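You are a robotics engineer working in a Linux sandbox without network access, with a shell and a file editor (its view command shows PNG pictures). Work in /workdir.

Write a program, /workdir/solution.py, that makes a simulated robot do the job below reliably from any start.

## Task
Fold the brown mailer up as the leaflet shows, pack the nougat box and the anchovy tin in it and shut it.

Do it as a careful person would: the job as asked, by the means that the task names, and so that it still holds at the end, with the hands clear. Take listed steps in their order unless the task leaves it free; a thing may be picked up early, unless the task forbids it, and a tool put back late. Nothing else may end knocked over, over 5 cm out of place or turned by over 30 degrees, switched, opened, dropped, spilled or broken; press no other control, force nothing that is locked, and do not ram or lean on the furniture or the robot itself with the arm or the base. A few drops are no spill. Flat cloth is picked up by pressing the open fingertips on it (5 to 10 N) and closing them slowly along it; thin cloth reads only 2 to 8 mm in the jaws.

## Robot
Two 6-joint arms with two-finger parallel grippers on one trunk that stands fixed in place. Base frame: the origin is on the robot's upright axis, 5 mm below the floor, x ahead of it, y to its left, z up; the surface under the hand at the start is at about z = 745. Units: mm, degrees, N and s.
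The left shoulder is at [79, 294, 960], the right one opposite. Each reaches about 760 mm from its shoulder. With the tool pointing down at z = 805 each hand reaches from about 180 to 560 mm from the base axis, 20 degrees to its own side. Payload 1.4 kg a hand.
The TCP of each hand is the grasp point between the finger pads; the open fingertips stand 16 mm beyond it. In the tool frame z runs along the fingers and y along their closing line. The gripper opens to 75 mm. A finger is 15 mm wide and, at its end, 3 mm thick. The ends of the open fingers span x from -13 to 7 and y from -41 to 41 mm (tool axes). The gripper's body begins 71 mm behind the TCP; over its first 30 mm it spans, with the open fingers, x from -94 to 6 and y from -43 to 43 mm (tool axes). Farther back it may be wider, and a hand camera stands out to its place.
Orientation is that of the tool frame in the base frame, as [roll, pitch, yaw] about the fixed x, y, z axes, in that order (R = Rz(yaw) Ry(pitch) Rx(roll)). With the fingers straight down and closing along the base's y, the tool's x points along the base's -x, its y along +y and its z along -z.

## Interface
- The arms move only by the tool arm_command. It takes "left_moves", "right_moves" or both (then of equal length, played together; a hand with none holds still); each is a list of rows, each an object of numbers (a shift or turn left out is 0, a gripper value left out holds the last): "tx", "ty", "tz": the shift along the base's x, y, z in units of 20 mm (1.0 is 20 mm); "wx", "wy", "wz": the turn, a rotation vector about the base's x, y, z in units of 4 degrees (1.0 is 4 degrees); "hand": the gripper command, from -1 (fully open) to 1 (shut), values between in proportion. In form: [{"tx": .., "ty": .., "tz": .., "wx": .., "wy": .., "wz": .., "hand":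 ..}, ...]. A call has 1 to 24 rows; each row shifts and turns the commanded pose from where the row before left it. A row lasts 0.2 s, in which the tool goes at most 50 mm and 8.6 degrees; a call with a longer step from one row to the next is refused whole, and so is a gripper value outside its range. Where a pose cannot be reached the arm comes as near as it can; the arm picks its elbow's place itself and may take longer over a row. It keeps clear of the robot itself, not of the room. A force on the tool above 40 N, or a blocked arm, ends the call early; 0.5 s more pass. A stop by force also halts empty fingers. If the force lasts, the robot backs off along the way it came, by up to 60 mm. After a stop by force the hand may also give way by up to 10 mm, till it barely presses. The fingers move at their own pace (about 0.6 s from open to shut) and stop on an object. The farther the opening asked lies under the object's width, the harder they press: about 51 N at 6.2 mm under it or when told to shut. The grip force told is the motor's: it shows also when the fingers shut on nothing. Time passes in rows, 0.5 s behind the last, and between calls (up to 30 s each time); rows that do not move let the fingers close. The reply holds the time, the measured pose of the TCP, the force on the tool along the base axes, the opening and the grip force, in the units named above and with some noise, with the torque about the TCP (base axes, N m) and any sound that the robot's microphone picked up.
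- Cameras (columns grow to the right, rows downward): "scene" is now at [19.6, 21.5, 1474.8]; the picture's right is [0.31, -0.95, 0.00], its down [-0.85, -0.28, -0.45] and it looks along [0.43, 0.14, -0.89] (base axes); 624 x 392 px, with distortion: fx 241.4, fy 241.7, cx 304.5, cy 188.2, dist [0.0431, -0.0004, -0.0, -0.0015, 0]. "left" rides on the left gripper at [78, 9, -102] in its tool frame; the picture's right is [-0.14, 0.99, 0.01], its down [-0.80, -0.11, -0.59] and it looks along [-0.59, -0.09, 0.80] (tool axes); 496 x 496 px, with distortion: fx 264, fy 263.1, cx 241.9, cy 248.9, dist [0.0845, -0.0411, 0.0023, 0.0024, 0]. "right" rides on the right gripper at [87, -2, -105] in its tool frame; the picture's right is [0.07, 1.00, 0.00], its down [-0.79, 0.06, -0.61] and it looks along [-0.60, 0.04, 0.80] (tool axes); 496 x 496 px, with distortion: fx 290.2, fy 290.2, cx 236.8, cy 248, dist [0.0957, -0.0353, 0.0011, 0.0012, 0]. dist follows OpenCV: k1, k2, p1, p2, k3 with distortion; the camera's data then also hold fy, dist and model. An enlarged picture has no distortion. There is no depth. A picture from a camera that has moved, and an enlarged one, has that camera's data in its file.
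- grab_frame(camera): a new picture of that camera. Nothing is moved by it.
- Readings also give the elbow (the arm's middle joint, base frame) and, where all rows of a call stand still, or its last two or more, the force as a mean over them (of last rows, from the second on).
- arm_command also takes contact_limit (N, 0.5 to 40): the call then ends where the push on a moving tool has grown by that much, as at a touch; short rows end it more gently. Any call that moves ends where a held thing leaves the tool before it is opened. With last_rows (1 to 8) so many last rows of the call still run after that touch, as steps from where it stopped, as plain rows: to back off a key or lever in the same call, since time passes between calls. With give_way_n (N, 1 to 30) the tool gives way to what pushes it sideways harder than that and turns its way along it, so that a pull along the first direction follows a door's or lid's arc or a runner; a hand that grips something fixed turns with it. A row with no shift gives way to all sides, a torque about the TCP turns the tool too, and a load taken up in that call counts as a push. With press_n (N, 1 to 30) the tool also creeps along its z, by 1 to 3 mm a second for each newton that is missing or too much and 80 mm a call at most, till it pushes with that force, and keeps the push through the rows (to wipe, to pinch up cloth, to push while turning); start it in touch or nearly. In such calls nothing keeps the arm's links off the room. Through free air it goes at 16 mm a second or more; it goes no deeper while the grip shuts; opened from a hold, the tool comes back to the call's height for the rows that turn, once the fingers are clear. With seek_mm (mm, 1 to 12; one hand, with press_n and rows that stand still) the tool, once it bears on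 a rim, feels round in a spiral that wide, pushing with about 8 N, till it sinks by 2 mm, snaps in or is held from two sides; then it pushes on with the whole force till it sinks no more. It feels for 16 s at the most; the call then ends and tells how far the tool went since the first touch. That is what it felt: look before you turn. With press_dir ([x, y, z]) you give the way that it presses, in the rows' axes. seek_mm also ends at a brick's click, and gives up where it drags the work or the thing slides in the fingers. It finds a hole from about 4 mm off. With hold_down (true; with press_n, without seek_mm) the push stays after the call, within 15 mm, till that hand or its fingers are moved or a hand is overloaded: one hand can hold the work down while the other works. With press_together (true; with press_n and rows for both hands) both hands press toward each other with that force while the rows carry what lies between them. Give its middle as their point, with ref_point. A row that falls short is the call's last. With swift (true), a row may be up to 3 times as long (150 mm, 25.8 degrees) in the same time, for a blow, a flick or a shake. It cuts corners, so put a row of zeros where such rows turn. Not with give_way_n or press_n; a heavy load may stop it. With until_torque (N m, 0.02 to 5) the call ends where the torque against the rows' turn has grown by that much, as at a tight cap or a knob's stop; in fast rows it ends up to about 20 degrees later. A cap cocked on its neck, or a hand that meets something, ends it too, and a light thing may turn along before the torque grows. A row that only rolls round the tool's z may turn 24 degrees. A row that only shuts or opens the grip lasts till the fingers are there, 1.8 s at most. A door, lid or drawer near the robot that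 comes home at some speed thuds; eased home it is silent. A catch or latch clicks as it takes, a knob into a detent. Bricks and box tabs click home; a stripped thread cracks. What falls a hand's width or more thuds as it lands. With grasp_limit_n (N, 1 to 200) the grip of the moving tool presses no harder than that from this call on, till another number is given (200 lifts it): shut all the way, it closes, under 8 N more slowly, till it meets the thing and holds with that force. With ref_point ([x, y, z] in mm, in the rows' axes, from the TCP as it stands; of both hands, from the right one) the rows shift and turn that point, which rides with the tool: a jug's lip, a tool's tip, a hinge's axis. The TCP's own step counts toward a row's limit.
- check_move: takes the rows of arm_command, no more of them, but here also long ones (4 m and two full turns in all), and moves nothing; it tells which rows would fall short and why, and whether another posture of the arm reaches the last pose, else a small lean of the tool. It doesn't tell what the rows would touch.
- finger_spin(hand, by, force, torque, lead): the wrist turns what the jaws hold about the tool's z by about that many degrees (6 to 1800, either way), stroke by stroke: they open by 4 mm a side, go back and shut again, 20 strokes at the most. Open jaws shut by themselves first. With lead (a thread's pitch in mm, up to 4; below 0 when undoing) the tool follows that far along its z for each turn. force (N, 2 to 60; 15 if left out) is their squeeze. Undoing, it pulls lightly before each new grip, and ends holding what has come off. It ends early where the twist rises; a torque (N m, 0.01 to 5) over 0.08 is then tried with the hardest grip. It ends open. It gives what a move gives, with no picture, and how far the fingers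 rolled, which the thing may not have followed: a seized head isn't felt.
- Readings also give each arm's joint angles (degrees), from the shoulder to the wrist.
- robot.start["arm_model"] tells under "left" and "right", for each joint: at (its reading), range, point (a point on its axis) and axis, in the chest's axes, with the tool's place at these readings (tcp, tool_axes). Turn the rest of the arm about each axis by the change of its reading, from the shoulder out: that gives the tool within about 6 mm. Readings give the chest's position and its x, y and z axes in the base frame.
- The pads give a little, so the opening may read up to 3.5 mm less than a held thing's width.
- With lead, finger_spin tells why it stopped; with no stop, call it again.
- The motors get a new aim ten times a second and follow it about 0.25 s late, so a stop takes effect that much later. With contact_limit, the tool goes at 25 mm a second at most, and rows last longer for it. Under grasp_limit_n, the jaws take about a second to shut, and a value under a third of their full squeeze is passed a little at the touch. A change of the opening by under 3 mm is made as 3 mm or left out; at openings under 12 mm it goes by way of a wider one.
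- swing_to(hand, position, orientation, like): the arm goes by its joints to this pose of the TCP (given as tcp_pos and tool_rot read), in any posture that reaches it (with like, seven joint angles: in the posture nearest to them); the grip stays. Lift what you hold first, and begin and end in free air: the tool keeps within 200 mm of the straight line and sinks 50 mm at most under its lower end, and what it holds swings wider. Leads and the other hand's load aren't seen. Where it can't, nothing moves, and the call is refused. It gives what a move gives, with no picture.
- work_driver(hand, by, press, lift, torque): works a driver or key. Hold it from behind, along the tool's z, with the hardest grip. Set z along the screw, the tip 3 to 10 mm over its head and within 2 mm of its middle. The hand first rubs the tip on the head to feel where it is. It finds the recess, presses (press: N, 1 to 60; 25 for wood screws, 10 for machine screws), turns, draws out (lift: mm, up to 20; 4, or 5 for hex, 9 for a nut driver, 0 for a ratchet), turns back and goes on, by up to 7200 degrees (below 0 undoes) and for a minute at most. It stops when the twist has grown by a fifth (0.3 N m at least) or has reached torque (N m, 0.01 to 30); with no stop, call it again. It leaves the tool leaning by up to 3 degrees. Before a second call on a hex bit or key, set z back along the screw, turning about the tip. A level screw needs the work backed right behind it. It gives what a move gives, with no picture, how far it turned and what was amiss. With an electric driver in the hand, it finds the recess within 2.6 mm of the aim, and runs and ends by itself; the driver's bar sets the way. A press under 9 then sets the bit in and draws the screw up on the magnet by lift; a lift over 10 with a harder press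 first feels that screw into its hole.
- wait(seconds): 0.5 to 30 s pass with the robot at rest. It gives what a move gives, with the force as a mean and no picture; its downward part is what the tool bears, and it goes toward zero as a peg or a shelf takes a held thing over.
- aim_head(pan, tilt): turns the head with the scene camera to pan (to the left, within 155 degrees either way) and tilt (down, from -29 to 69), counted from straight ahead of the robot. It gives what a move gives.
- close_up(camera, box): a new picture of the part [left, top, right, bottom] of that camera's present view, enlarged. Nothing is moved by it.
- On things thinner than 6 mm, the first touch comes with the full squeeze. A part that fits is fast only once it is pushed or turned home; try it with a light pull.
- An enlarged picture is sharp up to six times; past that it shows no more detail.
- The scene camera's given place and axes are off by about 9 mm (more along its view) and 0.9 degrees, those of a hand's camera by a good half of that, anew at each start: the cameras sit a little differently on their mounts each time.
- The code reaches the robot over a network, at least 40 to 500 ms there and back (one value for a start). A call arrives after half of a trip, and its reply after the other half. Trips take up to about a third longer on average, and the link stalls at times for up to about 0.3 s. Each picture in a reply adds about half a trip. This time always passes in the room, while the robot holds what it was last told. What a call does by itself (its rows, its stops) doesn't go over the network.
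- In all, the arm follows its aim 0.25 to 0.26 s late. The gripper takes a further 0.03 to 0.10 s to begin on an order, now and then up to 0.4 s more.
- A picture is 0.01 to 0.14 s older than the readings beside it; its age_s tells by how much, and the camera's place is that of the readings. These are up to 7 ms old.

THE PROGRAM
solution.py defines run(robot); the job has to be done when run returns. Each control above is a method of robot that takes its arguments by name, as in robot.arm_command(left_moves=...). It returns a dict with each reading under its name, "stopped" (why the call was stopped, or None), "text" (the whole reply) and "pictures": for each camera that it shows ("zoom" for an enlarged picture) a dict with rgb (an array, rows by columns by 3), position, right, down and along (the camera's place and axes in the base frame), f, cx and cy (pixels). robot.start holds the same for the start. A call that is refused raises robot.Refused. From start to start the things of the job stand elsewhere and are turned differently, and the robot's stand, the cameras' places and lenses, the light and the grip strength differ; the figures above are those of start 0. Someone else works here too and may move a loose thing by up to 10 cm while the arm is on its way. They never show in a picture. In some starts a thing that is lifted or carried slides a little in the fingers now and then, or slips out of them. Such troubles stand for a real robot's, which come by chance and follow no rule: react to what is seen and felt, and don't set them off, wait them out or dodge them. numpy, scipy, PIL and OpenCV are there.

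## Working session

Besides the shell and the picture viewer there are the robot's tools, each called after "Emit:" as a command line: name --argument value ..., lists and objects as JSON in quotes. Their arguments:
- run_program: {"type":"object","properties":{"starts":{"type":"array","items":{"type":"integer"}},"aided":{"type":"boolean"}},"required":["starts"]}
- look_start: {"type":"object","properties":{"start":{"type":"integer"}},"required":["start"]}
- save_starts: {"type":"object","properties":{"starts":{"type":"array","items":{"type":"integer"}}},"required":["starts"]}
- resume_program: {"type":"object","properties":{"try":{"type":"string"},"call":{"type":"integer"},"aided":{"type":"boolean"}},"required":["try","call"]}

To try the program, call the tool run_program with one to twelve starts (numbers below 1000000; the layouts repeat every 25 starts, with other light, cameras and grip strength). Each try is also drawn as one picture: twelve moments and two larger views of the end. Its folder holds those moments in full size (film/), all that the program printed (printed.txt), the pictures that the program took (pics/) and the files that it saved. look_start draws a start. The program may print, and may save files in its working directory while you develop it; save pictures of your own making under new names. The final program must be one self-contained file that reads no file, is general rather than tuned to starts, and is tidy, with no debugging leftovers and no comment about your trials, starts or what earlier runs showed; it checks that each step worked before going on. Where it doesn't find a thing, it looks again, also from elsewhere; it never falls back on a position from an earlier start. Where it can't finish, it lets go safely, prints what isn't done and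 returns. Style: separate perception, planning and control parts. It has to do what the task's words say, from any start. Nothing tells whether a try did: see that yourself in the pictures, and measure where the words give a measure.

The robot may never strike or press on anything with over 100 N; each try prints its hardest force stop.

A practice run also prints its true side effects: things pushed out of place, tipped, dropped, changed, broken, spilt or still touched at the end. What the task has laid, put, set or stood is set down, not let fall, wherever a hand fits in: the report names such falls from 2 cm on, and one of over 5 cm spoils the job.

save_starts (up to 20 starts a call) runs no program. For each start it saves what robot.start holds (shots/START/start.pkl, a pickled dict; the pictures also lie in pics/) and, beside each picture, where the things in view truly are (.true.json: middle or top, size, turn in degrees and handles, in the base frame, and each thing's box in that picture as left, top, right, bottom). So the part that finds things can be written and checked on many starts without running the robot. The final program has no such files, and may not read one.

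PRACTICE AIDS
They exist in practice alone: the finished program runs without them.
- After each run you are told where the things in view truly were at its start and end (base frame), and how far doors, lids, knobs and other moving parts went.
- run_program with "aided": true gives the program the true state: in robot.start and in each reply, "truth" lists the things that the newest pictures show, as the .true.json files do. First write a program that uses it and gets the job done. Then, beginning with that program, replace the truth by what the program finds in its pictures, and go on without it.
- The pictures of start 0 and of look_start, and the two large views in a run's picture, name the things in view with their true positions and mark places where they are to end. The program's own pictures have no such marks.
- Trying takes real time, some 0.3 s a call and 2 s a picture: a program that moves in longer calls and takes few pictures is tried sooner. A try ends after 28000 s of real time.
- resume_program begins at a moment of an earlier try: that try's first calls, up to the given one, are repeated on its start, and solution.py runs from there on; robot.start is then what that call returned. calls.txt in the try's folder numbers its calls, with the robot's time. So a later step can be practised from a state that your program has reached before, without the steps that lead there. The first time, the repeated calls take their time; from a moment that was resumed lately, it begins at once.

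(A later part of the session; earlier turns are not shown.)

```bash
cd /workdir && cat src/c_planning.py src/d_control.py
```

```text
# ======================================================================================
# Planning
# ======================================================================================

class Trouble(Exception):
    """A step could not be done or did not work."""


@dataclass
class Way:
    """A waypoint of the point midway between the fingertips. What is None stays as it was."""
    p: np.ndarray = None
    R: np.ndarray = None
    force: np.ndarray = None  # what the hand is to exert there
    torque: np.ndarray = None
    width: float = None
    speed: float = 25  # mm a row
    turn: float = 6  # degrees a row
    rows: int = 1
    by_joints: bool = False

    def back(self, distance, **changes):
        return replace(self, p=self.p - distance * self.R[:, 2], **changes)

    def above(self, height, **changes):
        return replace(self, p=self.p + height * Z, **changes)


SLACK = dict(force=np.zeros(3), torque=np.zeros(3))
READY = {"left": vec(290, 350, 950), "right": vec(290, -240, 950)}

WALLS_UP = {"front wall": 90, "back wall": 87, "lid": -44}
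HALF_ROLLED = {"outer wall": 52, "wall top": 50, "inner wall": 60}
ROLLED = {"outer wall": 90, "wall top": 81, "inner wall": 98, "front ear": 90, "back ear": 90}


def on_side(side, angles):
    return {f"{side} {name}": angle for name, angle in angles.items()}


def tilted(hand, lean=0, pitch=0, yaw=0):
    """The tool's axes with the wrist leant to the hand's own side and pitched toward the robot."""
    return rot(-SIDE[hand] * lean * X) @ rot(-pitch * Y) @ rot(SIDE[hand] * yaw * Z) @ DOWN


def viewpoints(hand, blank):
    """Poses like those of the work, from which the hand's camera sees the blank."""
    for lean, pitch, yaw, distance in ((0, 0, 0, 330), (15, 15, 0, 330), (35, 15, 0, 290), (55, 22, 0, 330), (50, 15, -20, 400),
                                       (20, 28, 0, 300), (0, 30, 0, 300), (-12, 12, -20, 230), (0, 5, -50, 210),
                                       (20, 10, 40, 230), (25, 5, 75, 260), (5, 22, 75, 230)):
        R = tilted(hand, lean, pitch, yaw)
        tip = blank.at(0, 40, 0) + 50 * SIDE[hand] * Y - R @ (vec(82, 0, -120) + distance * unit(vec(-0.25, 0, 1)))
        yield Way(vec(np.clip(tip[0], 290, 410), max(tip[1], -240), tip[2]), R, width=0)


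def shortfall(values, least):
    return np.maximum(0, least - values)


class Stations:
    """Where the mailer is to stand for each part of the work."""

    SIDES_REACH = ((221, 132, 63), (226, 158, 167), (430, 55, 131), (304, 135, 363))  # the right hand's outermost places there

    def __init__(self, table, blank):
        def best(xs, ys, yaw, cost):
            places = np.array([(x, y, blank.centre[2]) for x in xs for y in ys])
            return Mailer(places[np.argmin(cost(places))], yaw)

        def cramped(places, yaws, angles={}):
            points = np.vstack([outline for yaw in yaws for outline in Mailer(np.zeros(3), yaw).folded(angles).outlines()])
            return shortfall(table.room(places[:, None] + points).min(axis=1), 35) + shortfall(table.support(places), 100)

        def detour(places, *stops):
            return 0.1 * np.linalg.norm(places[:, :2] - np.mean(stops, axis=0)[:2], axis=1)

        self.walls = best(range(405, 486, 10), range(50, 161, 10), -3, lambda places: (
            cramped(places, (-8, 2)) + shortfall(table.support(places + 274 * Y), 50)
            + shortfall(560 - 0.8 * places[:, 1], places[:, 0]) + detour(places, (405, 80))))
        self.turning = best(range(335, 506, 10), range(50, 181, 10), -3, lambda places: (
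            cramped(places, np.linspace(wrap(blank.yaw), 0, 30)) + detour(places, self.walls.centre)))
        self.sides = best(range(395, 461, 5), range(0, 56, 5), -90, lambda places: (
            shortfall(table.support(places), 95) + detour(places, (410, 0.3 * blank.centre[1]))
            + 0.5 * shortfall(table.headroom(places[:, None] + self.SIDES_REACH @ rot(90 * Z)).min(axis=1), 60)))
        self.pivot = best(range(340, 471, 10), range(20, 201, 10), -45, lambda places: (
            cramped(places, range(-90, 1, 6), WALLS_UP) + detour(places, self.walls.centre, self.sides.centre)))
        self.packing = best(range(410, 451, 5), (10,), 0, lambda places: shortfall(table.support(places), 85) + 0.1 * places[:, 0])

    def route(self, mailer, goal):
        """The stages from one station to another. With its sides still spread, the mailer turns where there is room."""
        sweeping = mailer.spread and abs(wrap(goal.yaw - mailer.yaw)) > 25
        return [replace(self.pivot, yaw=yaw) for yaw in (mailer.yaw, goal.yaw) if sweeping] + [goal]


def workspace(table, blank, stations):
    """The distance of each cell of the table from what the mailer and the low parts of the hands will sweep."""
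    def stages(*route):
        return [first.toward(last, t) for first, last in zip(route, route[1:]) for t in np.linspace(0, 1, 20)]

    turning, walls, sides = stations.turning, stations.walls, stations.sides
    swept = [outline for stage in stages(blank, replace(turning, yaw=blank.yaw), turning, walls) for outline in stage.outlines()]
    swept += [stage.centre + rectangle(450, 150) @ stage.axes.T for stage in stages(walls, *stations.route(walls, sides))]
    swept += [walls.at(-60, 50, 0) + rectangle(210, 640), sides.at(0, -45, 0) + rectangle(200, 750), sides.centre + rectangle(300, 500),
              stations.packing.centre + rectangle(240, 480)]
    return table.signed_distance(~table.grid.mask(swept))


def parking_places(table, room, packet, others):
    """Places for a packet, from the one that is best out of the way."""
    feet = table.grid.points[::3, ::3].reshape(-1, 3)
    places = []
    for yaw in range(0, 180, 30):
        rim = feet[:, None] + Packet(packet.name, np.zeros(3), yaw).rim
        cost = (shortfall(table.lookup(room, rim).min(axis=1), 35) + 3 * shortfall(table.support(rim).min(axis=1), 25)
                + 3 * shortfall(table.room(rim).min(axis=1), 30) + 0.03 * np.linalg.norm(feet - packet.foot, axis=1)
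                + 0.03 * abs(wrap(yaw - packet.yaw, 180))
                + sum(3 * shortfall(np.linalg.norm(feet - other.foot, axis=1), 160) for other in others))
        places += [(cost[i], Packet(packet.name, feet[i], yaw)) for i in np.flatnonzero(cost < 90)]
    return [place for _, place in sorted(places, key=lambda pair: pair[0])]


DRAG_SPOTS = [(0, 240), (0, 180)] + [(side * x, y) for side in (-1, 1) for x, y in ((114, -82), (130, 0), (185, 0), (114, 82), (105, 170))]


def drag_paths(models, table, blank, goal):
    """For each hand, a path for the fingertips on a small panel of the blank, or None if no such pair is in reach."""
    shares = np.linspace(0, 1, 3 + int(abs(wrap(goal.yaw - blank.yaw)) / 4 + np.linalg.norm(goal.centre - blank.centre) / 12))
    paths = [np.array([blank.toward(goal, t).at(*spot, CARD / 2) for t in shares]) for spot in DRAG_SPOTS]
    paths = [np.vstack([path, path[-1] + 10 * unit(path[-1] - path[-2])]) for path in paths if table.support(path).min() > 25]

    def options(model):
        for path in paths:
            for lean, pitch in ((18, 20), (18, 10), (28, 26), (12, 0)):
                R = tilted(model.hand, lean, pitch)
                joints = [model.joints(p, R, 6) for p in path[[0, len(path) // 2, -1]]]
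                if all(q is not None and headroom(model, table, q) > 15 for q in joints):
                    yield path, R
                    break

    def worth(pair):
        (left, _), (right, _) = pair
        return -abs((left - right)[:, 1].min() - 240) - shortfall(table.support(np.vstack([left, right])).min(), 70) * 3

    pairs = [(left, right) for left, right in product(*map(options, models)) if (left[0] - right[0])[:, 1].min() > 140]
    return [[Way(p, R, 4 * unit(onward) - 7 * Z, width=0, rows=2) for p, onward in zip(path, np.gradient(path, axis=0))]
            for path, R in max(pairs, key=worth)] if pairs else None


def headroom(model, table, q):
    """How far the bulky parts of a hand keep from what stands round the table."""
    return table.headroom(hand_bulges(model.hand, q) + model.shift).min() - 35


@dataclass
class Grasp:
    """A hold across a packet's long sides."""
    hand: str
    pitch: float
    yaws: list  # roughly, the tool's turn at each place where it takes or leaves the packet

    def way(self, packet, stage, **details):
        yaw = self.yaws[stage] + wrap(packet.yaw - self.yaws[stage], 180)
        return self.holding(packet.foot, yaw, **details)

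    def holding(self, foot, yaw, **details):
        return Way(foot + 4.5 * Z, rot(yaw * Z) @ rot(-self.pitch * Y) @ DOWN, **details)

    def route(self, start, end, obstacles):
        """The straight way from one place to another, no higher than the points of the obstacles demand."""
        feet, yaws = np.linspace(start.foot, end.foot, 25), np.linspace(*wrap(vec(*self.yaws)), 25)
        for foot, yaw in zip(feet, yaws):
            beneath = np.all(abs((obstacles - foot) @ rot(yaw * Z))[:, :2] < (95, 58), axis=1)
            foot[2] = max([foot[2] + 8, *obstacles[beneath, 2]]) + 22
        feet[:, 2] = ndimage.maximum_filter1d(feet[:, 2], 5)
        return [self.holding(foot, yaw, speed=18) for foot, yaw in zip(feet, yaws)]


def choose_grasp(models, table, start, end):
    """How easily a packet is reached at both places, and with which hand and hold."""
    def ease(model, pitch, yaw, packet):
        way = Grasp(model.hand, pitch, [yaw]).way(packet, 0)
        q, above = model.joints(way.p, way.R), model.joints(way.p + 45 * Z, way.R)
        if q is None or above is None:
            return -np.inf
        return min(12, *np.ravel([q, above] - JOINT_LOW), *np.ravel(JOINT_HIGH - [q, above])) - shortfall(headroom(model, table, q), 25) / 3

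    options = []
    for model in models:
        for pitch in (15, 22, 29, 8, 0):
            best = [max((ease(model, pitch, yaw, packet) + cos(yaw), yaw) for yaw in (packet.yaw, packet.yaw + 180)) for packet in (start, end)]
            options.append((min(best)[0] - abs(pitch - 15) / 10, Grasp(model.hand, pitch, [yaw for _, yaw in best])))
    return max(options, key=lambda pair: pair[0])


@dataclass
class Grip:
    """A hold on a panel's two faces: where the fingertips lie and point in the flat blank."""
    panel: str
    point: tuple
    direction: float
    face: int  # 1 if the tool's y points out of the panel's inner face, else -1

    def way(self, mailer, **details):
        R, t = mailer.placement(self.panel)
        return Way(R @ vec(*self.point, 0) + t, R @ tool_frame(heading(self.direction), self.face * Z), **details)

    def path(self, first, last, start=np.zeros(3), force=np.zeros(3)):
        """Carries the panel from one state of the mailer to another while the force changes evenly."""
        turns = [wrap(last.yaw - first.yaw)] + [last.angles[name] - angle for name, angle in first.angles.items()]
        count = int(max(np.linalg.norm(last.centre - first.centre) / 3, *map(abs, turns)) / 5) + 1
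        return [self.way(first.toward(last, t), force=start + t * (force - start)) for t in np.arange(1, count + 1) / count]


@dataclass
class Push:
    """A fingertip that turns a panel about its crease by pushing on its outer face."""
    hinge: np.ndarray
    axis: np.ndarray
    lever: np.ndarray  # from the hinge to the fingertip while the panel lies flat

    @classmethod
    def on(cls, mailer, name, point):
        panel = PANELS[name]
        R, t = mailer.placement(panel.parent)
        tip = vec(*point, -CARD / 2 - 2.5)
        hinge = panel.crease + panel.axis * ((tip - panel.crease) @ panel.axis)
        return cls(R @ hinge + t, R @ panel.axis, R @ (tip - hinge))

    def at(self, angle, stretch=1.0):
        return self.hinge + rot(self.axis * angle) @ self.lever * stretch

    def onward(self, angle):
        return unit(np.cross(self.axis, self.at(angle) - self.hinge))

    def frame(self, angle):
        """The directions along the arc, away from the hinge and along the crease."""
        return np.column_stack([self.onward(angle), unit(self.at(angle) - self.hinge), self.axis])

    def lag(self, p, angle):
        now = self.angle_of(p)
        return (self.at(now) - p) @ self.frame(now) + np.radians(angle - now) * np.linalg.norm(self.lever) * X

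    def angle_of(self, p):
        return 90 + atan2((p - self.hinge) @ self.onward(90), (p - self.hinge) @ self.onward(0))


@dataclass
class Span:
    """Open jaws across a flat flap: one finger presses behind its crease, the other takes its edge."""
    pivot: np.ndarray
    outward: np.ndarray
    upright: np.ndarray
    depth: float

    @classmethod
    def across(cls, mailer, name, along=0.0):
        panel = PANELS[name]
        outward = mailer.axes @ panel.outward
        closing = outward * np.sign(outward[1])
        pivot = mailer.at(*(panel.crease - 7 * panel.outward + along * panel.axis + CARD / 2 * Z))
        return cls(pivot, outward, rot(-10 * closing) @ tool_frame(-Z, closing), max((panel.outline - panel.crease) @ panel.outward))

    def way(self, lean, opening, press=0.0, edge_press=0.0, **details):
        turn = rot(np.cross(self.outward, Z) * lean)
        half = turn @ self.outward * opening / 2
        return Way(self.pivot + half, turn @ self.upright, force=-(press + edge_press) * Z,
                   torque=np.cross(half / 1000, (press - edge_press) * Z), **details)

    def swing(self, first, last, opening, press, step=4.5):
        return [self.way(lean, opening, press) for lean in np.linspace(first, last, int(abs(last - first) / step) + 2)[1:]]


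# ======================================================================================
# Control
# ======================================================================================

class Arm:
    """Turns waypoints into command rows that allow for the joints' friction and softness."""

    def __init__(self, body, hand):
        self.body, self.hand, self.model = body, hand, ArmModel(hand)
        self.width = body.readings[f"{hand}_grip_width"]
        self.astray = False  # a move has fallen short, so the commanded pose is in doubt
        self.start_from(*self.read_pose())

    def start_from(self, p, R):
        self.command = (p, R)
        self.aim = inverse(self.hand, p, R)
        self.trend, self.load = np.zeros(6), np.zeros(6)

    def read_pose(self):
        readings = self.body.readings
        return (vec(*readings[f"{self.hand}_tcp_pos"]),
                Rotation.from_euler("xyz", readings[f"{self.hand}_tool_rot"], degrees=True).as_matrix())

    @property
    def joints(self):
        return inverse(self.hand, *self.read_pose())

    @property
    def opening(self):
        return self.body.readings[f"{self.hand}_grip_width"]

    @property
    def here(self):
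        return Way(*self.model.pose(self.joints))

    @property
    def goal(self):
        return Way(*self.model.pose(self.aim))

    @property
    def sample(self):
        return self.aim, self.load, self.width

    def reach(self, p, R):
        q = self.model.joints(p, R)
        if q is None:
            raise Trouble(f"the {self.hand} hand cannot reach {np.round(p)}")
        return q

    def aloft(self, way, level):
        """The pose raised to a level, and drawn toward the ready pose as far as the arm's reach demands."""
        turn = rotvec(DOWN @ way.R.T)
        for t in np.linspace(0, 1, 41):
            raised = replace(way, p=vec(*(way.p + t * (READY[self.hand] - way.p))[:2], max(level, way.p[2])), R=rot(t * turn) @ way.R)
            if self.model.joints(raised.p, raised.R) is not None:
                return raised
        raise Trouble(f"the {self.hand} hand cannot get above {np.round(way.p)}")

    def samples(self, ways):
        """Joint angles, load and opening for each row along the waypoints."""
        samples = []
        (p0, R0), q0, load0, width0 = self.model.pose(self.aim), self.aim, self.load, self.width
        for way in ways:
            p, R = p0 if way.p is None else way.p, R0 if way.R is None else way.R
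            load = np.r_[load0[:3] if way.force is None else way.force, load0[3:] if way.torque is None else way.torque]
            width = width0 if way.width is None else way.width
            q, turn = q0 if way.p is None else self.reach(p, R), rotvec(R @ R0.T)
            count = max(way.rows, np.linalg.norm(p - p0) / way.speed, np.linalg.norm(turn) / way.turn,
                        way.by_joints * np.linalg.norm(q - q0) / 7)
            count = int(np.ceil(count))
            for t in np.arange(1, count + 1) / count:
                straight = None if way.by_joints else self.model.joints(p0 + t * (p - p0), rot(t * turn) @ R0)
                samples.append((q0 + t * (q - q0) if straight is None else straight, load0 + t * (load - load0), width0 + t * (width - width0)))
            p0, R0, q0, load0, width0 = p, R, q, load, width
        return samples

    def row(self, q, load, width):
        self.trend = np.clip(self.trend + (q - self.aim) / 0.12, -1, 1)
        self.aim, self.load, self.width = q, load, width
        lead = JOINT_FRICTION * self.trend - JOINT_SAG + np.degrees(jacobian(self.hand, q).T @ load / JOINT_STIFFNESS)
        p, R = forward(self.hand, np.clip(q + lead, JOINT_LOW + 0.7, JOINT_HIGH - 0.7))
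        shift, turn = p - self.command[0], rotvec(R @ self.command[1].T)
        share = 1 / max(1, np.linalg.norm(shift) / 49, np.linalg.norm(turn) / 8.4)
        shift, turn = share * shift, share * turn
        self.command = (self.command[0] + shift, rot(turn) @ self.command[1])
        values = (*shift / 20, *turn / 4, np.clip(1 - width / 37.5, -1, 1))
        return dict(zip(("tx", "ty", "tz", "wx", "wy", "wz", "hand"), map(float, values)))

    def move(self, *ways, **options):
        self.body.move({self: ways}, **options)

    def follow(self, ways, **options):
        self.body.follow({self: ways}, **options)


class Body:
    """The robot: its latest readings and its two arms."""

    def __init__(self, robot):
        self.robot, self.readings = robot, robot.start
        self.busy, self.clicks = "left", dict.fromkeys(SIDE, 0)  # the hand that moved last, and the clicks that each has made
        self.arms = {hand: Arm(self, hand) for hand in SIDE}

    def call(self, control, **arguments):
        try:
            reply = getattr(self.robot, control)(**arguments)
        except self.robot.Refused as refusal:
            raise Trouble(f"{control} was refused: {refusal}") from None
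        if "left_tcp_pos" in reply:
            self.readings = reply
        self.busy = next((hand for hand in SIDE if f"{hand}_moves" in arguments), self.busy)
        self.clicks[self.busy] += str(reply.get("heard")).count("click")
        return reply

    def wait(self, seconds):
        self.call("wait", seconds=seconds)

    def move(self, plans, **options):
        """Plays the waypoints of one arm or of both together."""
        samples = {arm: arm.samples(ways) for arm, ways in plans.items()}
        while any(samples.values()):
            count = min(24, max(map(len, samples.values())))
            rows = {arm: [(arm.row(*(todo[i] if i < len(todo) else arm.sample)), dict(vars(arm))) for i in range(count)]
                    for arm, todo in samples.items()}
            reply = self.call("arm_command", **{f"{arm.hand}_moves": [row for row, _ in rows[arm]] for arm in rows}, **options)
            cut = re.search(r"(?:stopped in|out of reach.*?) row (\d+)", reply["text"])
            count = int(cut[1]) if cut else count
            for arm in rows:
                vars(arm).update(rows[arm][count - 1][1])
                del samples[arm][:count]
            if cut or reply["stopped"]:
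                self.recover(reply["stopped"])
                samples = {arm: [arm.sample] * 3 + samples.get(arm, []) for arm in self.arms.values()}

    def recover(self, stop):
        """A stop leaves both arms limp where they are. The move may go on only if it was card giving way in the jaws."""
        harmless = "left the tool" in str(stop)
        for arm in self.arms.values():
            arm.astray = True
            if harmless:
                arm.command = arm.read_pose()
            elif stop:
                arm.start_from(*arm.read_pose())
        if not harmless:
            raise Trouble(f"a move was cut short: {stop or 'out of reach'}")

    def follow(self, plans, most=6, **options):
        """Goes from waypoint to waypoint, and pushes harder the more a hand lags behind."""
        efforts = {arm: np.zeros(3) for arm in plans}
        for ways in zip(*plans.values()):
            for arm in plans:
                lag = arm.goal.p - arm.here.p
                efforts[arm] = np.clip(efforts[arm] + np.clip(0.15 * (lag - np.clip(lag, -1, 1)), -1.5, 1.5), -most, most)
            self.move({arm: [replace(way, force=way.force + efforts[arm])] for arm, way in zip(plans, ways)}, **options)

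    def swing(self, arm, p):
        """Swings through free air to a place, which also makes the commanded pose known exactly."""
        self.call("swing_to", hand=arm.hand, position=p.tolist(), orientation=[180, 0, 180])
        arm.start_from(p, DOWN)
        arm.astray = False
```

```bash
cd /workdir && sed -n 130,309p src/a_geometry.py; cat dev/harness.py dev/t5.py dev/v.py dev/b.sh
```

```text
def hand_bulges(hand, q):
    """The middles of balls, about 35 mm in radius, round the wrist's motor and the corners of the gripper's body."""
    p, R, joints = arm_chain(hand, q)
    wrist, swing_axis = joints[4]
    return np.vstack([wrist + 75 * swing_axis, p + vec((-65, -35, -70), (-65, 35, -70), (70, 0, -114)) @ R.T])


def clear_of_trunk(hand, p, R):
    """Whether the wrist and the hand's camera keep off the platform and the column that carry the arm."""
    wrist, camera = p + vec((-44, 0, -166), (75, 0, -111)) @ R.T
    gaps = [np.linalg.norm(np.maximum(vec(x, abs(y), z) - (162, 430, 848), 0)) for x, y, z in (wrist, camera)]
    return gaps[0] > 58 and gaps[1] > 42 and np.linalg.norm((camera - shoulder(hand))[:2]) > 80


@dataclass
class ArmModel:
    """Where the fingertips truly are for given motor readings."""
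    hand: str
    offsets: np.ndarray = field(default_factory=lambda: np.zeros(6))
    shift: np.ndarray = field(default_factory=lambda: np.zeros(3))
    flex: np.ndarray = field(default_factory=lambda: np.zeros(4))
    mount: np.ndarray = field(default_factory=lambda: np.zeros(6))  # of the hand's camera

    def joint_error(self, q):
        pitch = q[1] + q[2] + q[3]
        wrist = sin(pitch) * (74 + 90 * cos(q[4]))
        fore = 479 * sin(q[1] + q[2] - 13.8) + wrist
        weight = vec((792 * sin(q[1]) + fore) / 1000, fore / 500, wrist / 160, cos(pitch) * sin(q[4]))
        return self.offsets + np.r_[0, self.flex * weight, 0]

    def pose(self, q):
        p, R = forward(self.hand, q + self.joint_error(q))
        return p + self.shift + R @ FINGERTIP, R

    def joints(self, p, R, margin=1.5):
        """The readings that put the fingertips there, or None if that is out of reach."""
        tcp = p - self.shift - R @ FINGERTIP
        true = inverse(self.hand, tcp, R)
        q = true - self.offsets
        for _ in range(2):
            q = true - self.joint_error(q)
        within = np.all(q > JOINT_LOW + margin) and np.all(q < JOINT_HIGH - margin) and clear_of_trunk(self.hand, tcp - 3 * margin * X, R)
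        return q if within and np.linalg.norm(self.pose(q)[0] - p) < 1 else None


# --- The mailer. In the flat blank x runs along the box and y toward the lid.

CARD = 3.0


@dataclass
class Panel:
    parent: str
    crease: np.ndarray  # a point on the crease that joins it to its parent
    outward: np.ndarray
    outline: np.ndarray

    def __post_init__(self):
        self.axis = np.cross(self.outward, Z)


def mailer_panels():
    def panel(parent, crease, outward, outline, mirror=(1, 1)):
        flip = vec(*mirror, 1)
        points = np.array([(x, y, 0.0) for x, y in outline]) * flip
        return Panel(parent, vec(*crease, 0) * flip, outward * flip, points[::mirror[0] * mirror[1]])

    def both_x(half):
        return half + [(-x, y) for x, y in reversed(half) if x]

    def both_y(half):
        return half + [(x, -y) for x, y in reversed(half)]

    notch = [(11 * cos(a), 115 - 11 * sin(a)) for a in (0, 30, 60, 90)]
    corner = [(53.1 + 24 * cos(a), 250.3 + 24 * sin(a)) for a in (0, 22.5, 45, 67.5, 90)]
    ear = [(90, 57.2), (136, 57.2), (139, 61), (139, 97.3), (115, 111.1), (90, 113.2)]
    wing = [(81.7, 117.9), (89.7, 119.2), (96, 121.8), (107, 128.8), (116, 137.7), (124, 147.9),
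            (133.2, 162), (133.2, 195.1), (81.7, 212.5)]
    inner = both_y([(161, -51), (219, -48.3), (219, -38.5), (221.7, -37.2), (221.7, -20), (219, -18.2)])
    panels = {
        "base": panel(None, (0, 0), Y, both_x([(93.2, -54), (93.2, 54)])),
        "front wall": panel("base", (0, 54), Y, both_x([(90, 54), (90, 115)] + notch), (1, -1)),
        "back wall": panel("base", (0, 54), Y, both_x([(90, 54), (90, 115)])),
        "lid": panel("back wall", (0, 115), Y, both_x([(81.7, 115), (81.7, 219.7)])),
        "tuck": panel("lid", (0, 219.7), Y, both_x([(77.1, 219.7)] + corner)),
    }
    for side in SIDE:
        mirror = (-SIDE[side], 1)
        panels.update({
            f"{side} front ear": panel("front wall", (90, 85), X, ear, (mirror[0], -1)),
            f"{side} back ear": panel("back wall", (90, 85), X, ear, mirror),
            f"{side} outer wall": panel("base", (93.2, 0), X, both_y([(93.2, -55.3), (154.3, -55.3)]), mirror),
            f"{side} wall top": panel(f"{side} outer wall", (154.3, 0), X, both_y([(154.3, -51.2), (161, -51)]), mirror),
            f"{side} inner wall": panel(f"{side} wall top", (161, 0), X, inner, mirror),
            f"{side} lid wing": panel("lid", (81.7, 165), X, wing, mirror),
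        })
    return panels


PANELS = mailer_panels()
CREASES = list(PANELS)[1:]
LEAST_ANGLE = {name: -90 if name == "lid" or "ear" in name else -30 if name == "tuck" else 0 for name in CREASES}


def carried_by(crease):
    """The panels that turn with a crease."""
    return [crease] + [name for child in CREASES if PANELS[child].parent == crease for name in carried_by(child)]


@dataclass
class Mailer:
    """The middle of the base panel, its turn on the table and the angle of every crease."""
    centre: np.ndarray
    yaw: float
    angles: dict = field(default_factory=lambda: dict.fromkeys(CREASES, 0.0))

    @property
    def axes(self):
        return rot(self.yaw * Z)

    @property
    def spread(self):
        """Whether its sides still lie flat."""
        return self.angles["right outer wall"] < 30

    def at(self, *point):
        return self.centre + self.axes @ point

    def folded(self, angles):
        return replace(self, angles={**self.angles, **angles})

    def toward(self, other, share):
        return Mailer(self.centre + share * (other.centre - self.centre), self.yaw + share * wrap(other.yaw - self.yaw),
                      {name: angle + share * (other.angles[name] - angle) for name, angle in self.angles.items()})

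    def placements(self):
        """The turn and shift that take each panel from the flat blank to where it is."""
        placed = {"base": (self.axes, self.centre)}
        for name in CREASES:
            panel = PANELS[name]
            R, t = placed[panel.parent]
            turned = R @ rot(panel.axis * self.angles[name])
            placed[name] = turned, t + (R - turned) @ panel.crease
        return placed

    def placement(self, name):
        return self.placements()[name]

    def outlines(self):
        return [PANELS[name].outline @ R.T + t for name, (R, t) in self.placements().items()]


# --- The goods

@dataclass
class Ware:
    """A kind of packet, known by the coloured marks and the label on its top."""
    size: tuple
    label: tuple
    marks: list
    channels: tuple  # in the marks the first of these colours stands out against the second
    variation: float  # of its size


WARES = {"nougat box": Ware((135, 50, 17), (134, 36), [rectangle(135, 7) + y * Y for y in (-21.5, 21.5)], (0, 1), 0.02),
         "anchovy tin": Ware((99, 46, 20), (81, 32), [rectangle(81, 32)], (2, 0), 0.12)}


@dataclass
class Packet:
    name: str
    foot: np.ndarray  # the middle of its underside
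    yaw: float

    @property
    def rim(self):
        return points_along(self.foot + rectangle(*WARES[self.name].size[:2]) @ rot(self.yaw * Z).T)





import pickle, sys, time, traceback, zlib
np.set_printoptions(precision=1, suppress=True, linewidth=220)
PICS=True; UPTO=99; RESUME=None
class Tap:
    """logs all calls"""
    def __init__(s,robot): s.r=robot; s.start=robot.start; s.Refused=robot.Refused; s.log=[]; s.truth={}; s.last=robot.start; s.tag=None; s.dry=hasattr(type(robot),'put'); s.step=0; s.shown={}
    def __getattr__(s,n):
        def f(**k):
            r=getattr(s.r,n)(**k); e={a:b for a,b in r.items() if a!='pictures'}; e['call']=n; e['kw']=k; e['step']=s.step
            if 'left_tcp_pos' in r: s.last=r
            if n in('grab_frame','close_up'):
                s.truth={t['name'].replace('brown mailer ','').replace(' flap',''):t for t in r.get('truth',[]) or []}
                p=dict(r['pictures']['zoom' if n=='close_up' else k['camera']]); p['cam']=k['camera']; p['tag']=f"{len(s.log)+1}{k['camera'][0]}_{s.tag or ''}"; e['pic']=p; e['state']={a:b for a,b in s.last.items() if a not in('pictures','text','truth')}
            if n=='arm_command':
                odd=[l for l in r['text'].split('\n') if l and not l.startswith(('time_s','left_','right_','chest','head','left joints','right joints','stops so far'))]
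                if odd: print('NOTE',len(s.log)+1,re.sub(r'\(the readings.*?\)|; the commanded pose.*?one|, approached as far as the arm can','',str(odd))[:130],[f.name for f in traceback.extract_stack() if f.name not in('f','call','move','follow','<lambda>')][-2:])
            s.log.append(e); return r
        return f
def short(k): return ''.join(w[0] for w in k.split())
def tidy(s): print(' '.join(s.replace('[ ','[').replace('[ ','[').split()))
def note(self,tag,arm=None,pics=0):
    t=self.body.robot; s=f'. {tag} #{len(t.log)+1} t{t.last["time_s"]:.0f}'
    h,g=arm.here,arm.goal; s+=f' {arm.hand[0]} e{(h.p-g.p).round().astype(int)} F{arm.load[:3].round().astype(int)} w{arm.opening}'
    if pics and PICS:
        T={}
        for c in [arm.hand] if pics==1 else SIDE: t.tag=tag; t.grab_frame(camera=c); T.update(t.truth)
        t.tag=None; m=T.get('brown mailer')
        if m: s+=' | %d %d %d'%(*m['centre'][:2],m['yaw'])+(f" tilt{m['tilt']}" if m['tilt'] else '')
        new={k:v['now'] for k,v in sorted(T.items()) if 'now' in v and abs(v['now']-t.shown.get(k,0))>=1.5}; t.shown.update(new)
        s+=' '+' '.join(f"{short(k)}={v:.0f}" for k,v in new.items())
    tidy(s)
Hands.note=note
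Hands.trace=lambda s,x: print(x,end='' if x.endswith('\n') else ' ') if x.endswith('\n') else None
def seen(j,M,q,pic):
    t=j.body.robot; T=t.truth; t.log[-1]['fit']=dict(vars(M)); t.log[-1]['mount']=j.eyes.mount.copy(); t.log[-1]['guesses']=(dict(vars(j.hands.mailer)),dict(vars(j.mailer)),set(j.locked)); t.log[-1]['pic']['tag']+='look'
    s=f'LOOK #{len(t.log)} t{t.last["time_s"]:.0f} q{q:.2f} {M.centre[0]:.0f} {M.centre[1]:.0f} {M.yaw:.0f}'; m=T.get('brown mailer')
    if m: s+=' (%+.0f %+.0f %+.0f %+.0f)'%(*(M.centre-m['centre']),wrap(M.yaw-m['yaw']))+(f" tilt{m['tilt']}" if m['tilt'] else '')
    for n in CREASES:
        off=n in T and abs(M.angles[n]-T[n]['now'])
        if abs(M.angles[n]-j.mailer.angles[n])>(1 if n in('front wall','back wall') else 4) or off>8 and n not in j.locked: s+=f' {short(n)}={M.angles[n]:.0f}'+(f"({T[n]['now']:.0f})" if off>1.5 else '')
    tidy(s)
def saw(j,a,b,grasp=None,worth=0):
    t=j.body.robot; m=t.truth.get(a.name); t.log[-1]['pic']['tag']+='saw'
    tidy(f"SAW #{len(t.log)} {a.name[:3]} {a.foot} {a.yaw:.0f} -> {b and ((b.foot-a.foot)[:2].round(1).tolist(),round(wrap(b.yaw-a.yaw,180)))} c{find_packet.contrast:.2f} true {m and (m['centre'],m['yaw'],m['tilt'])} "+(f"{grasp.hand} p{grasp.pitch} {np.round(grasp.yaws)} w{worth:.0f}" if grasp else ''))
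Job.seen=seen; Job.saw=saw
def plain(o):
    if type(o).__name__ in('ArmModel','Mailer','Packet','Table','Stations','Grid','View'): return ('@',type(o).__name__,plain(vars(o)))
    if isinstance(o,dict): return {k:plain(v) for k,v in o.items()}
    if isinstance(o,(list,tuple)): return [plain(v) for v in o]
    return o.copy() if isinstance(o,(np.ndarray,set)) else o
def revive(o):
    if isinstance(o,tuple): c=globals()[o[1]]; x=c.__new__(c); x.__dict__.update(revive(o[2])); return x
    if isinstance(o,dict): return {k:revive(v) for k,v in o.items()}
    return [revive(v) for v in o] if isinstance(o,list) else o
def parts(j): return dict(job=j,body=j.body,eyes=j.eyes,hands=j.hands,**j.body.arms)
def snapshot(j):
    if j.eyes.frame: j.eyes.frame.rgb=np.zeros(j.eyes.frame.rgb.shape,'u1')
    return zlib.compress(pickle.dumps({n:plain({k:v for k,v in vars(o).items() if k not in('body','eyes','hands','left','right','robot','readings','arms')}) for n,o in parts(j).items()}))
def go(j):
    t=j.body.robot; first=0
    if RESUME:
        first,blob=RESUME
        for n,d in pickle.loads(zlib.decompress(blob)).items(): vars(parts(j)[n]).update(revive(d))
    for i,(name,step) in list(enumerate(j.steps()))[first:UPTO]:
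        if t.log: t.wait(seconds=.5); t.log[-1]['job']=(i,snapshot(j))
        t.step=i; print(f'== {i} {name} #{len(t.log)} t{t.last["time_s"]:.0f} cpu{time.process_time():.0f}',flush=True); step()
    t.wait(seconds=.5); t.log[-1]['job']=(i+1,snapshot(j)); print('DONE')
def run(robot):
    so=sys.stdout; sys.stdout=open('out.txt','w'); t=Tap(robot)
    try: go(Job(t))
    except Exception: print("EXC",repr(sys.exc_info()[1]),[f"{f.name}:{f.lineno}" for f in traceback.extract_tb(sys.exc_info()[2])[2:]])
    finally:
        sys.stdout.close(); sys.stdout=so
        for e in t.log:
            if 'pic' in e: e['pic']['rgb']=cv2.imencode('.jpg',np.asarray(e['pic']['rgb']),[cv2.IMWRITE_JPEG_QUALITY,96 if 'fit' in e or e['step']<2 or 'saw' in e['pic']['tag'] else 75,cv2.IMWRITE_JPEG_SAMPLING_FACTOR,cv2.IMWRITE_JPEG_SAMPLING_FACTOR_444])[1]
        pickle.dump(t.log,open('log.pkl','wb'))
def stop_at(tag):
    def n(self,t,*a):
        note(self,t,*a)
        if t==tag: raise SystemError
    Hands.note=n
exec(open('/workdir/dev/lib.py').read())
C=[]
for r in sys.argv[1].split(','):
  for s,L in logs(r).items():
    S=state(L); 
    for i,e in enumerate(L):
        if 'pic' not in e or not('saw' in e['pic']['tag'] or 'fit' in e and e['step'] in(11,12)): continue
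        T={t['name']:t for t in e['truth']}; F=[x for x in L[:i+1] if 'fit' in x][-1]; d=F['fit']['centre']-truth([F])['brown mailer']['centre']
        v=View.of(e['pic']); c=e['pic']['cam']; v=v.remounted(S['eyes']['mount']) if c=='scene' else v.on_arm(S[c]['model'],jq(e['state'],c))
        for n in WARES:
            if n in T:
                p=T[n]['centre']+d-WARES[n].size[2]/2*Z
                if np.linalg.norm((p-(F['fit']['centre'] if c=='scene' else e['state'][c+'_tcp_pos']))[:2])<45: C.append((f'{s}{c[0]}{n[0]}',v,n,p))
for SAT in eval(sys.argv[2]):
    o=[]
    for k,v,n,p in C:
        f=find_packet(v,n,p+(3,-2,0),(260,260),1.5); o.append(k+(':%.0f,%.0f'%tuple(((f.foot-p)@rot(f.yaw*Z))[:2]) if f else ':None'))
    print(SAT,' '.join(o))
# python3 dev/v.py run starts regex cols scale
exec(open('/workdir/dev/lib.py').read()); import re
ims=[];lab=[]
for s in sys.argv[2].split(','):
    for e in log(sys.argv[1],s):
        if 'pic' in e and re.search(sys.argv[3],f"{e['step']}:"+e['pic']['tag']):
            im=e['pic']['rgb']
            if 'fit' in e and len(sys.argv)>6: M=Mailer(**e['fit']); im=draw(CardPicture(View.of(e['pic']).remounted(e['mount']),M),M)
            ims.append(im if e['pic']['cam']=='scene' else im[::-1,::-1][108:]); lab.append(s+' '+e['pic']['tag'])
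mont(ims,int(sys.argv[4]),labels=lab,scale=float(sys.argv[5]))
#!/bin/bash
# dev/b.sh 'settings' [run start step]
cd /workdir; cat src/*.py dev/harness.py > solution.py; echo "$1" >> solution.py
if [ -n "$2" ]; then python3 - $2 $3 $4 <<'P'
import sys,glob,pickle
d=f'runs/{sys.argv[1]}_start{sys.argv[2]}'; L=pickle.load(open(d+'/log.pkl','rb')); i,e=[(i,e) for i,e in enumerate(L) if e.get('job',(-1,))[0]==int(sys.argv[3])][-1]
last=int(open(d+'/calls.txt').read().strip().split('\n')[-1].split()[0])
open('solution.py','a').write(f"RESUME={e['job']!r}\n"); print('resume',d[5:],i+1+last-len(L))
P
fi
python3 -m pyflakes solution.py 2>/dev/null | grep -v "redefinition\|multiple"; python3 -c "import solution"
```

```bash
cd /workdir && cat dev/lib.py; sed -n 1,129p src/a_geometry.py; python3 dev/v.py 066 26,31,38,43 '1[12]:\d+s_.*saw' 4 0.6
```

```text
import sys,glob,pickle,time,os
sys.path.insert(0,'/workdir/dev'); from mont import mont
for _f in sorted(glob.glob('/workdir/src/*.py')): exec(compile(open(_f).read(),_f,'exec'))
np.set_printoptions(precision=1, suppress=True, linewidth=220)
def load(d):
    L=pickle.load(open(d+'/log.pkl','rb'))
    for e in L:
        if 'pic' in e and e['pic']['rgb'].ndim<3: e['pic']['rgb']=cv2.imdecode(e['pic']['rgb'],1)
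    return L
def logs(r): return {int(d.split('start')[-1]):load(d) for d in sorted(glob.glob(f'/workdir/runs/{r}*'))}
def log(r,s): return load(f'/workdir/runs/{int(r):03d}_start{s}')
def revive(o):
    if isinstance(o,tuple): c=globals()[o[1]]; x=c.__new__(c); x.__dict__.update(revive(o[2])); return x
    if isinstance(o,dict): return {k:revive(v) for k,v in o.items()}
    return [revive(v) for v in o] if isinstance(o,list) else o
def state(L,k=-1):
    import zlib
    return revive(pickle.loads(zlib.decompress([e for e in L if 'job' in e][k]['job'][1])))
def pics(L): return {e['pic']['tag']:e for e in L if 'pic' in e}
def truth(L):
    T={}
    for e in L:
        for t in e.get('truth') or []: T[t['name'].replace('brown mailer ','').replace(' flap','')]=t
    return T
def true_mailer(T,old=None,z=None):
    m=T['brown mailer']; M=Mailer(vec(*m['centre'][:2],z or (m['centre'][2]+sum(m['foot_top_z']))/3),m['yaw'],dict(old.angles) if old else dict.fromkeys(CREASES,0.))
    for n in CREASES:
        if n in T: M.angles[n]=T[n]['now']
    return M
def draw(pic,M,k=1):
    im=cv2.resize(np.uint8(pic.view.rgb.clip(0,255)),None,fx=k,fy=k,interpolation=cv2.INTER_CUBIC); e=pic.edges(M); s=pic.support(e)
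    for u,f,o,w in zip(e.pixel,e.fluted,e.outer,s): cv2.circle(im,tuple(np.int32(((u+.5)*k-.5)*16).tolist()),16,(255,0,0) if w<.5 else (0,255,255) if f else (0,255,0) if o else (255,255,255),-1,shift=4)
    return im
def short(k): return ''.join(w[0] for w in k.split())
def jq(e,h): return inverse(h,vec(*e[h+'_tcp_pos']),Rotation.from_euler('xyz',e[h+'_tool_rot'],degrees=True).as_matrix())
def show(L,I,h):
    for i in I:
        e=L[i-1]
        if h+'_tcp_pos' in e: q=jq(e,h); print(i,e['call'][:5],e['time_s'],vec(*e[h+'_tcp_pos']).round(),q.round(),'F',e[h+'_ft_force'],'w',e[h+'_grip_width'],e[h+'_grip_force'],'motor',hand_bulges(h,q)[0].round(),e.get('heard') or '')
def path(L,I,h):
    S=state(L); m=S[h]['model']
    for i in I:
        e=L[i-1]; M=Mailer(**[x for x in L[:i] if 'fit' in x][-1]['fit'])
        if h+'_tcp_pos' in e: print(i,((m.pose(jq(e,h))[0]-M.centre)@M.axes).round(),(vec(*e[h+'_ft_force'])@M.axes).round(),end=' | ')
    print()
"""Folds the brown mailer, packs the nougat box and the anchovy tin in it and shuts it.

Lengths are in mm, angles in degrees, forces in N and torques in N m.
The parts are: geometry and models, perception, planning, control, and the job itself.
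"""
import re
from contextlib import suppress
from dataclasses import dataclass, field, replace
from itertools import cycle, product

import cv2
import numpy as np
from scipy import ndimage
from scipy.optimize import least_squares
from scipy.spatial import cKDTree
from scipy.spatial.transform import Rotation

# ======================================================================================
# Geometry and models
# ======================================================================================

X, Y, Z = np.eye(3)
DOWN = np.diag([-1.0, 1.0, -1.0])
SIDE = {"left": 1, "right": -1}
OTHER = {"left": "right", "right": "left"}


def vec(*values):
    return np.array(values, float)


def unit(v):
    return np.asarray(v, float) / np.linalg.norm(v)


def sin(angle):
    return np.sin(np.radians(angle))


def cos(angle):
    return np.cos(np.radians(angle))


def atan2(y, x):
    return np.degrees(np.arctan2(y, x))


def wrap(angle, period=360):
    return (angle + period / 2) % period - period / 2


def heading(angle):
    return vec(cos(angle), sin(angle), 0)


def rot(vector):
    """The rotation matrix of a rotation vector."""
    return cv2.Rodrigues(np.radians(np.asarray(vector, float)))[0]


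def rotvec(matrix):
    return np.degrees(Rotation.from_matrix(matrix).as_rotvec())


def rectangle(length, width):
    return np.array([(x * length / 2, y * width / 2, 0) for x, y in ((1, 1), (-1, 1), (-1, -1), (1, -1))])


def points_along(corners):
    return np.linspace(corners, np.roll(corners, -1, 0), 3, endpoint=False, axis=1).reshape(-1, 3)


def tool_frame(along, closing):
    """The tool's axes for fingers that point along one direction and close along another."""
    return np.column_stack([np.cross(closing, along), closing, along])


# --- The arm: yaw, shoulder, elbow, wrist pitch, wrist swing, roll.

JOINT_LOW = vec(-140, -88, 20, -88, -88, -118)
JOINT_HIGH = vec(140, 118, 175, 88, 88, 118)
JOINT_STIFFNESS = vec(80, 80, 80, 10, 10, 10)  # N m per radian
JOINT_FRICTION = vec(0.36, 1.2, 0.85, 0.65, 0.65, 0.53)  # how far a joint trails its command
JOINT_SAG = vec(0, 0.2, 0.2, 0, 0, 0)
FINGERTIP = vec(0, 0, 16)  # from the TCP, in tool axes


def shoulder(hand):
    return vec(60, 300 * SIDE[hand], 960)


def arm_chain(hand, q):
    """The TCP's place and axes, and each joint's place and axis."""
    links = ((Z, 0, vec(20, 0, 0)), (Y, 0, vec(0, 0, 264)), (Y, -90, vec(245, 0, 60)),
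             (Y, -90, vec(0, 0, -74)), (X, 0, vec(0, 0, 0)), (Z, 0, vec(-44, 0, -166.3)))
    p, R, joints = shoulder(hand), np.eye(3), []
    for angle, (axis, zero, link) in zip(q, links):
        joints.append((p, R @ axis))
        R = R @ rot(axis * (angle + zero))
        p = p + R @ link
    return p, R @ DOWN, joints


def forward(hand, q):
    return arm_chain(hand, q)[:2]


def inverse(hand, p, R):
    wrist = p - R @ vec(44, 0, 166.3) - shoulder(hand)
    yaw = atan2(wrist[1], wrist[0])
    back = rot(-yaw * Z)
    m = back @ R @ DOWN
    pitch, roll = atan2(m[0, 2], m[2, 2]), atan2(m[1, 0], m[1, 1])
    swing = atan2(-m[1, 2], np.hypot(m[1, 0], m[1, 1]))
    out, _, up = back @ wrist + rot(pitch * Y) @ vec(0, 0, 74) - vec(20, 0, 0)
    upper, fore = 264, np.hypot(245, 60)
    bend = np.degrees(np.arccos(np.clip((out**2 + up**2 - upper**2 - fore**2) / (2 * upper * fore), -1, 1)))
    lift = atan2(out, up) - atan2(fore * sin(bend), upper + fore * cos(bend))
    elbow = bend + atan2(60, 245)
    return vec(yaw, lift, elbow, pitch + 180 - lift - elbow, swing, roll)


def jacobian(hand, q):
    """Its transpose turns a force and torque at the fingertips into joint torques."""
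    p, R, joints = arm_chain(hand, q)
    tip = p + R @ FINGERTIP
    return np.array([np.r_[np.cross(axis, tip - at) / 1000, axis] for at, axis in joints]).T
```

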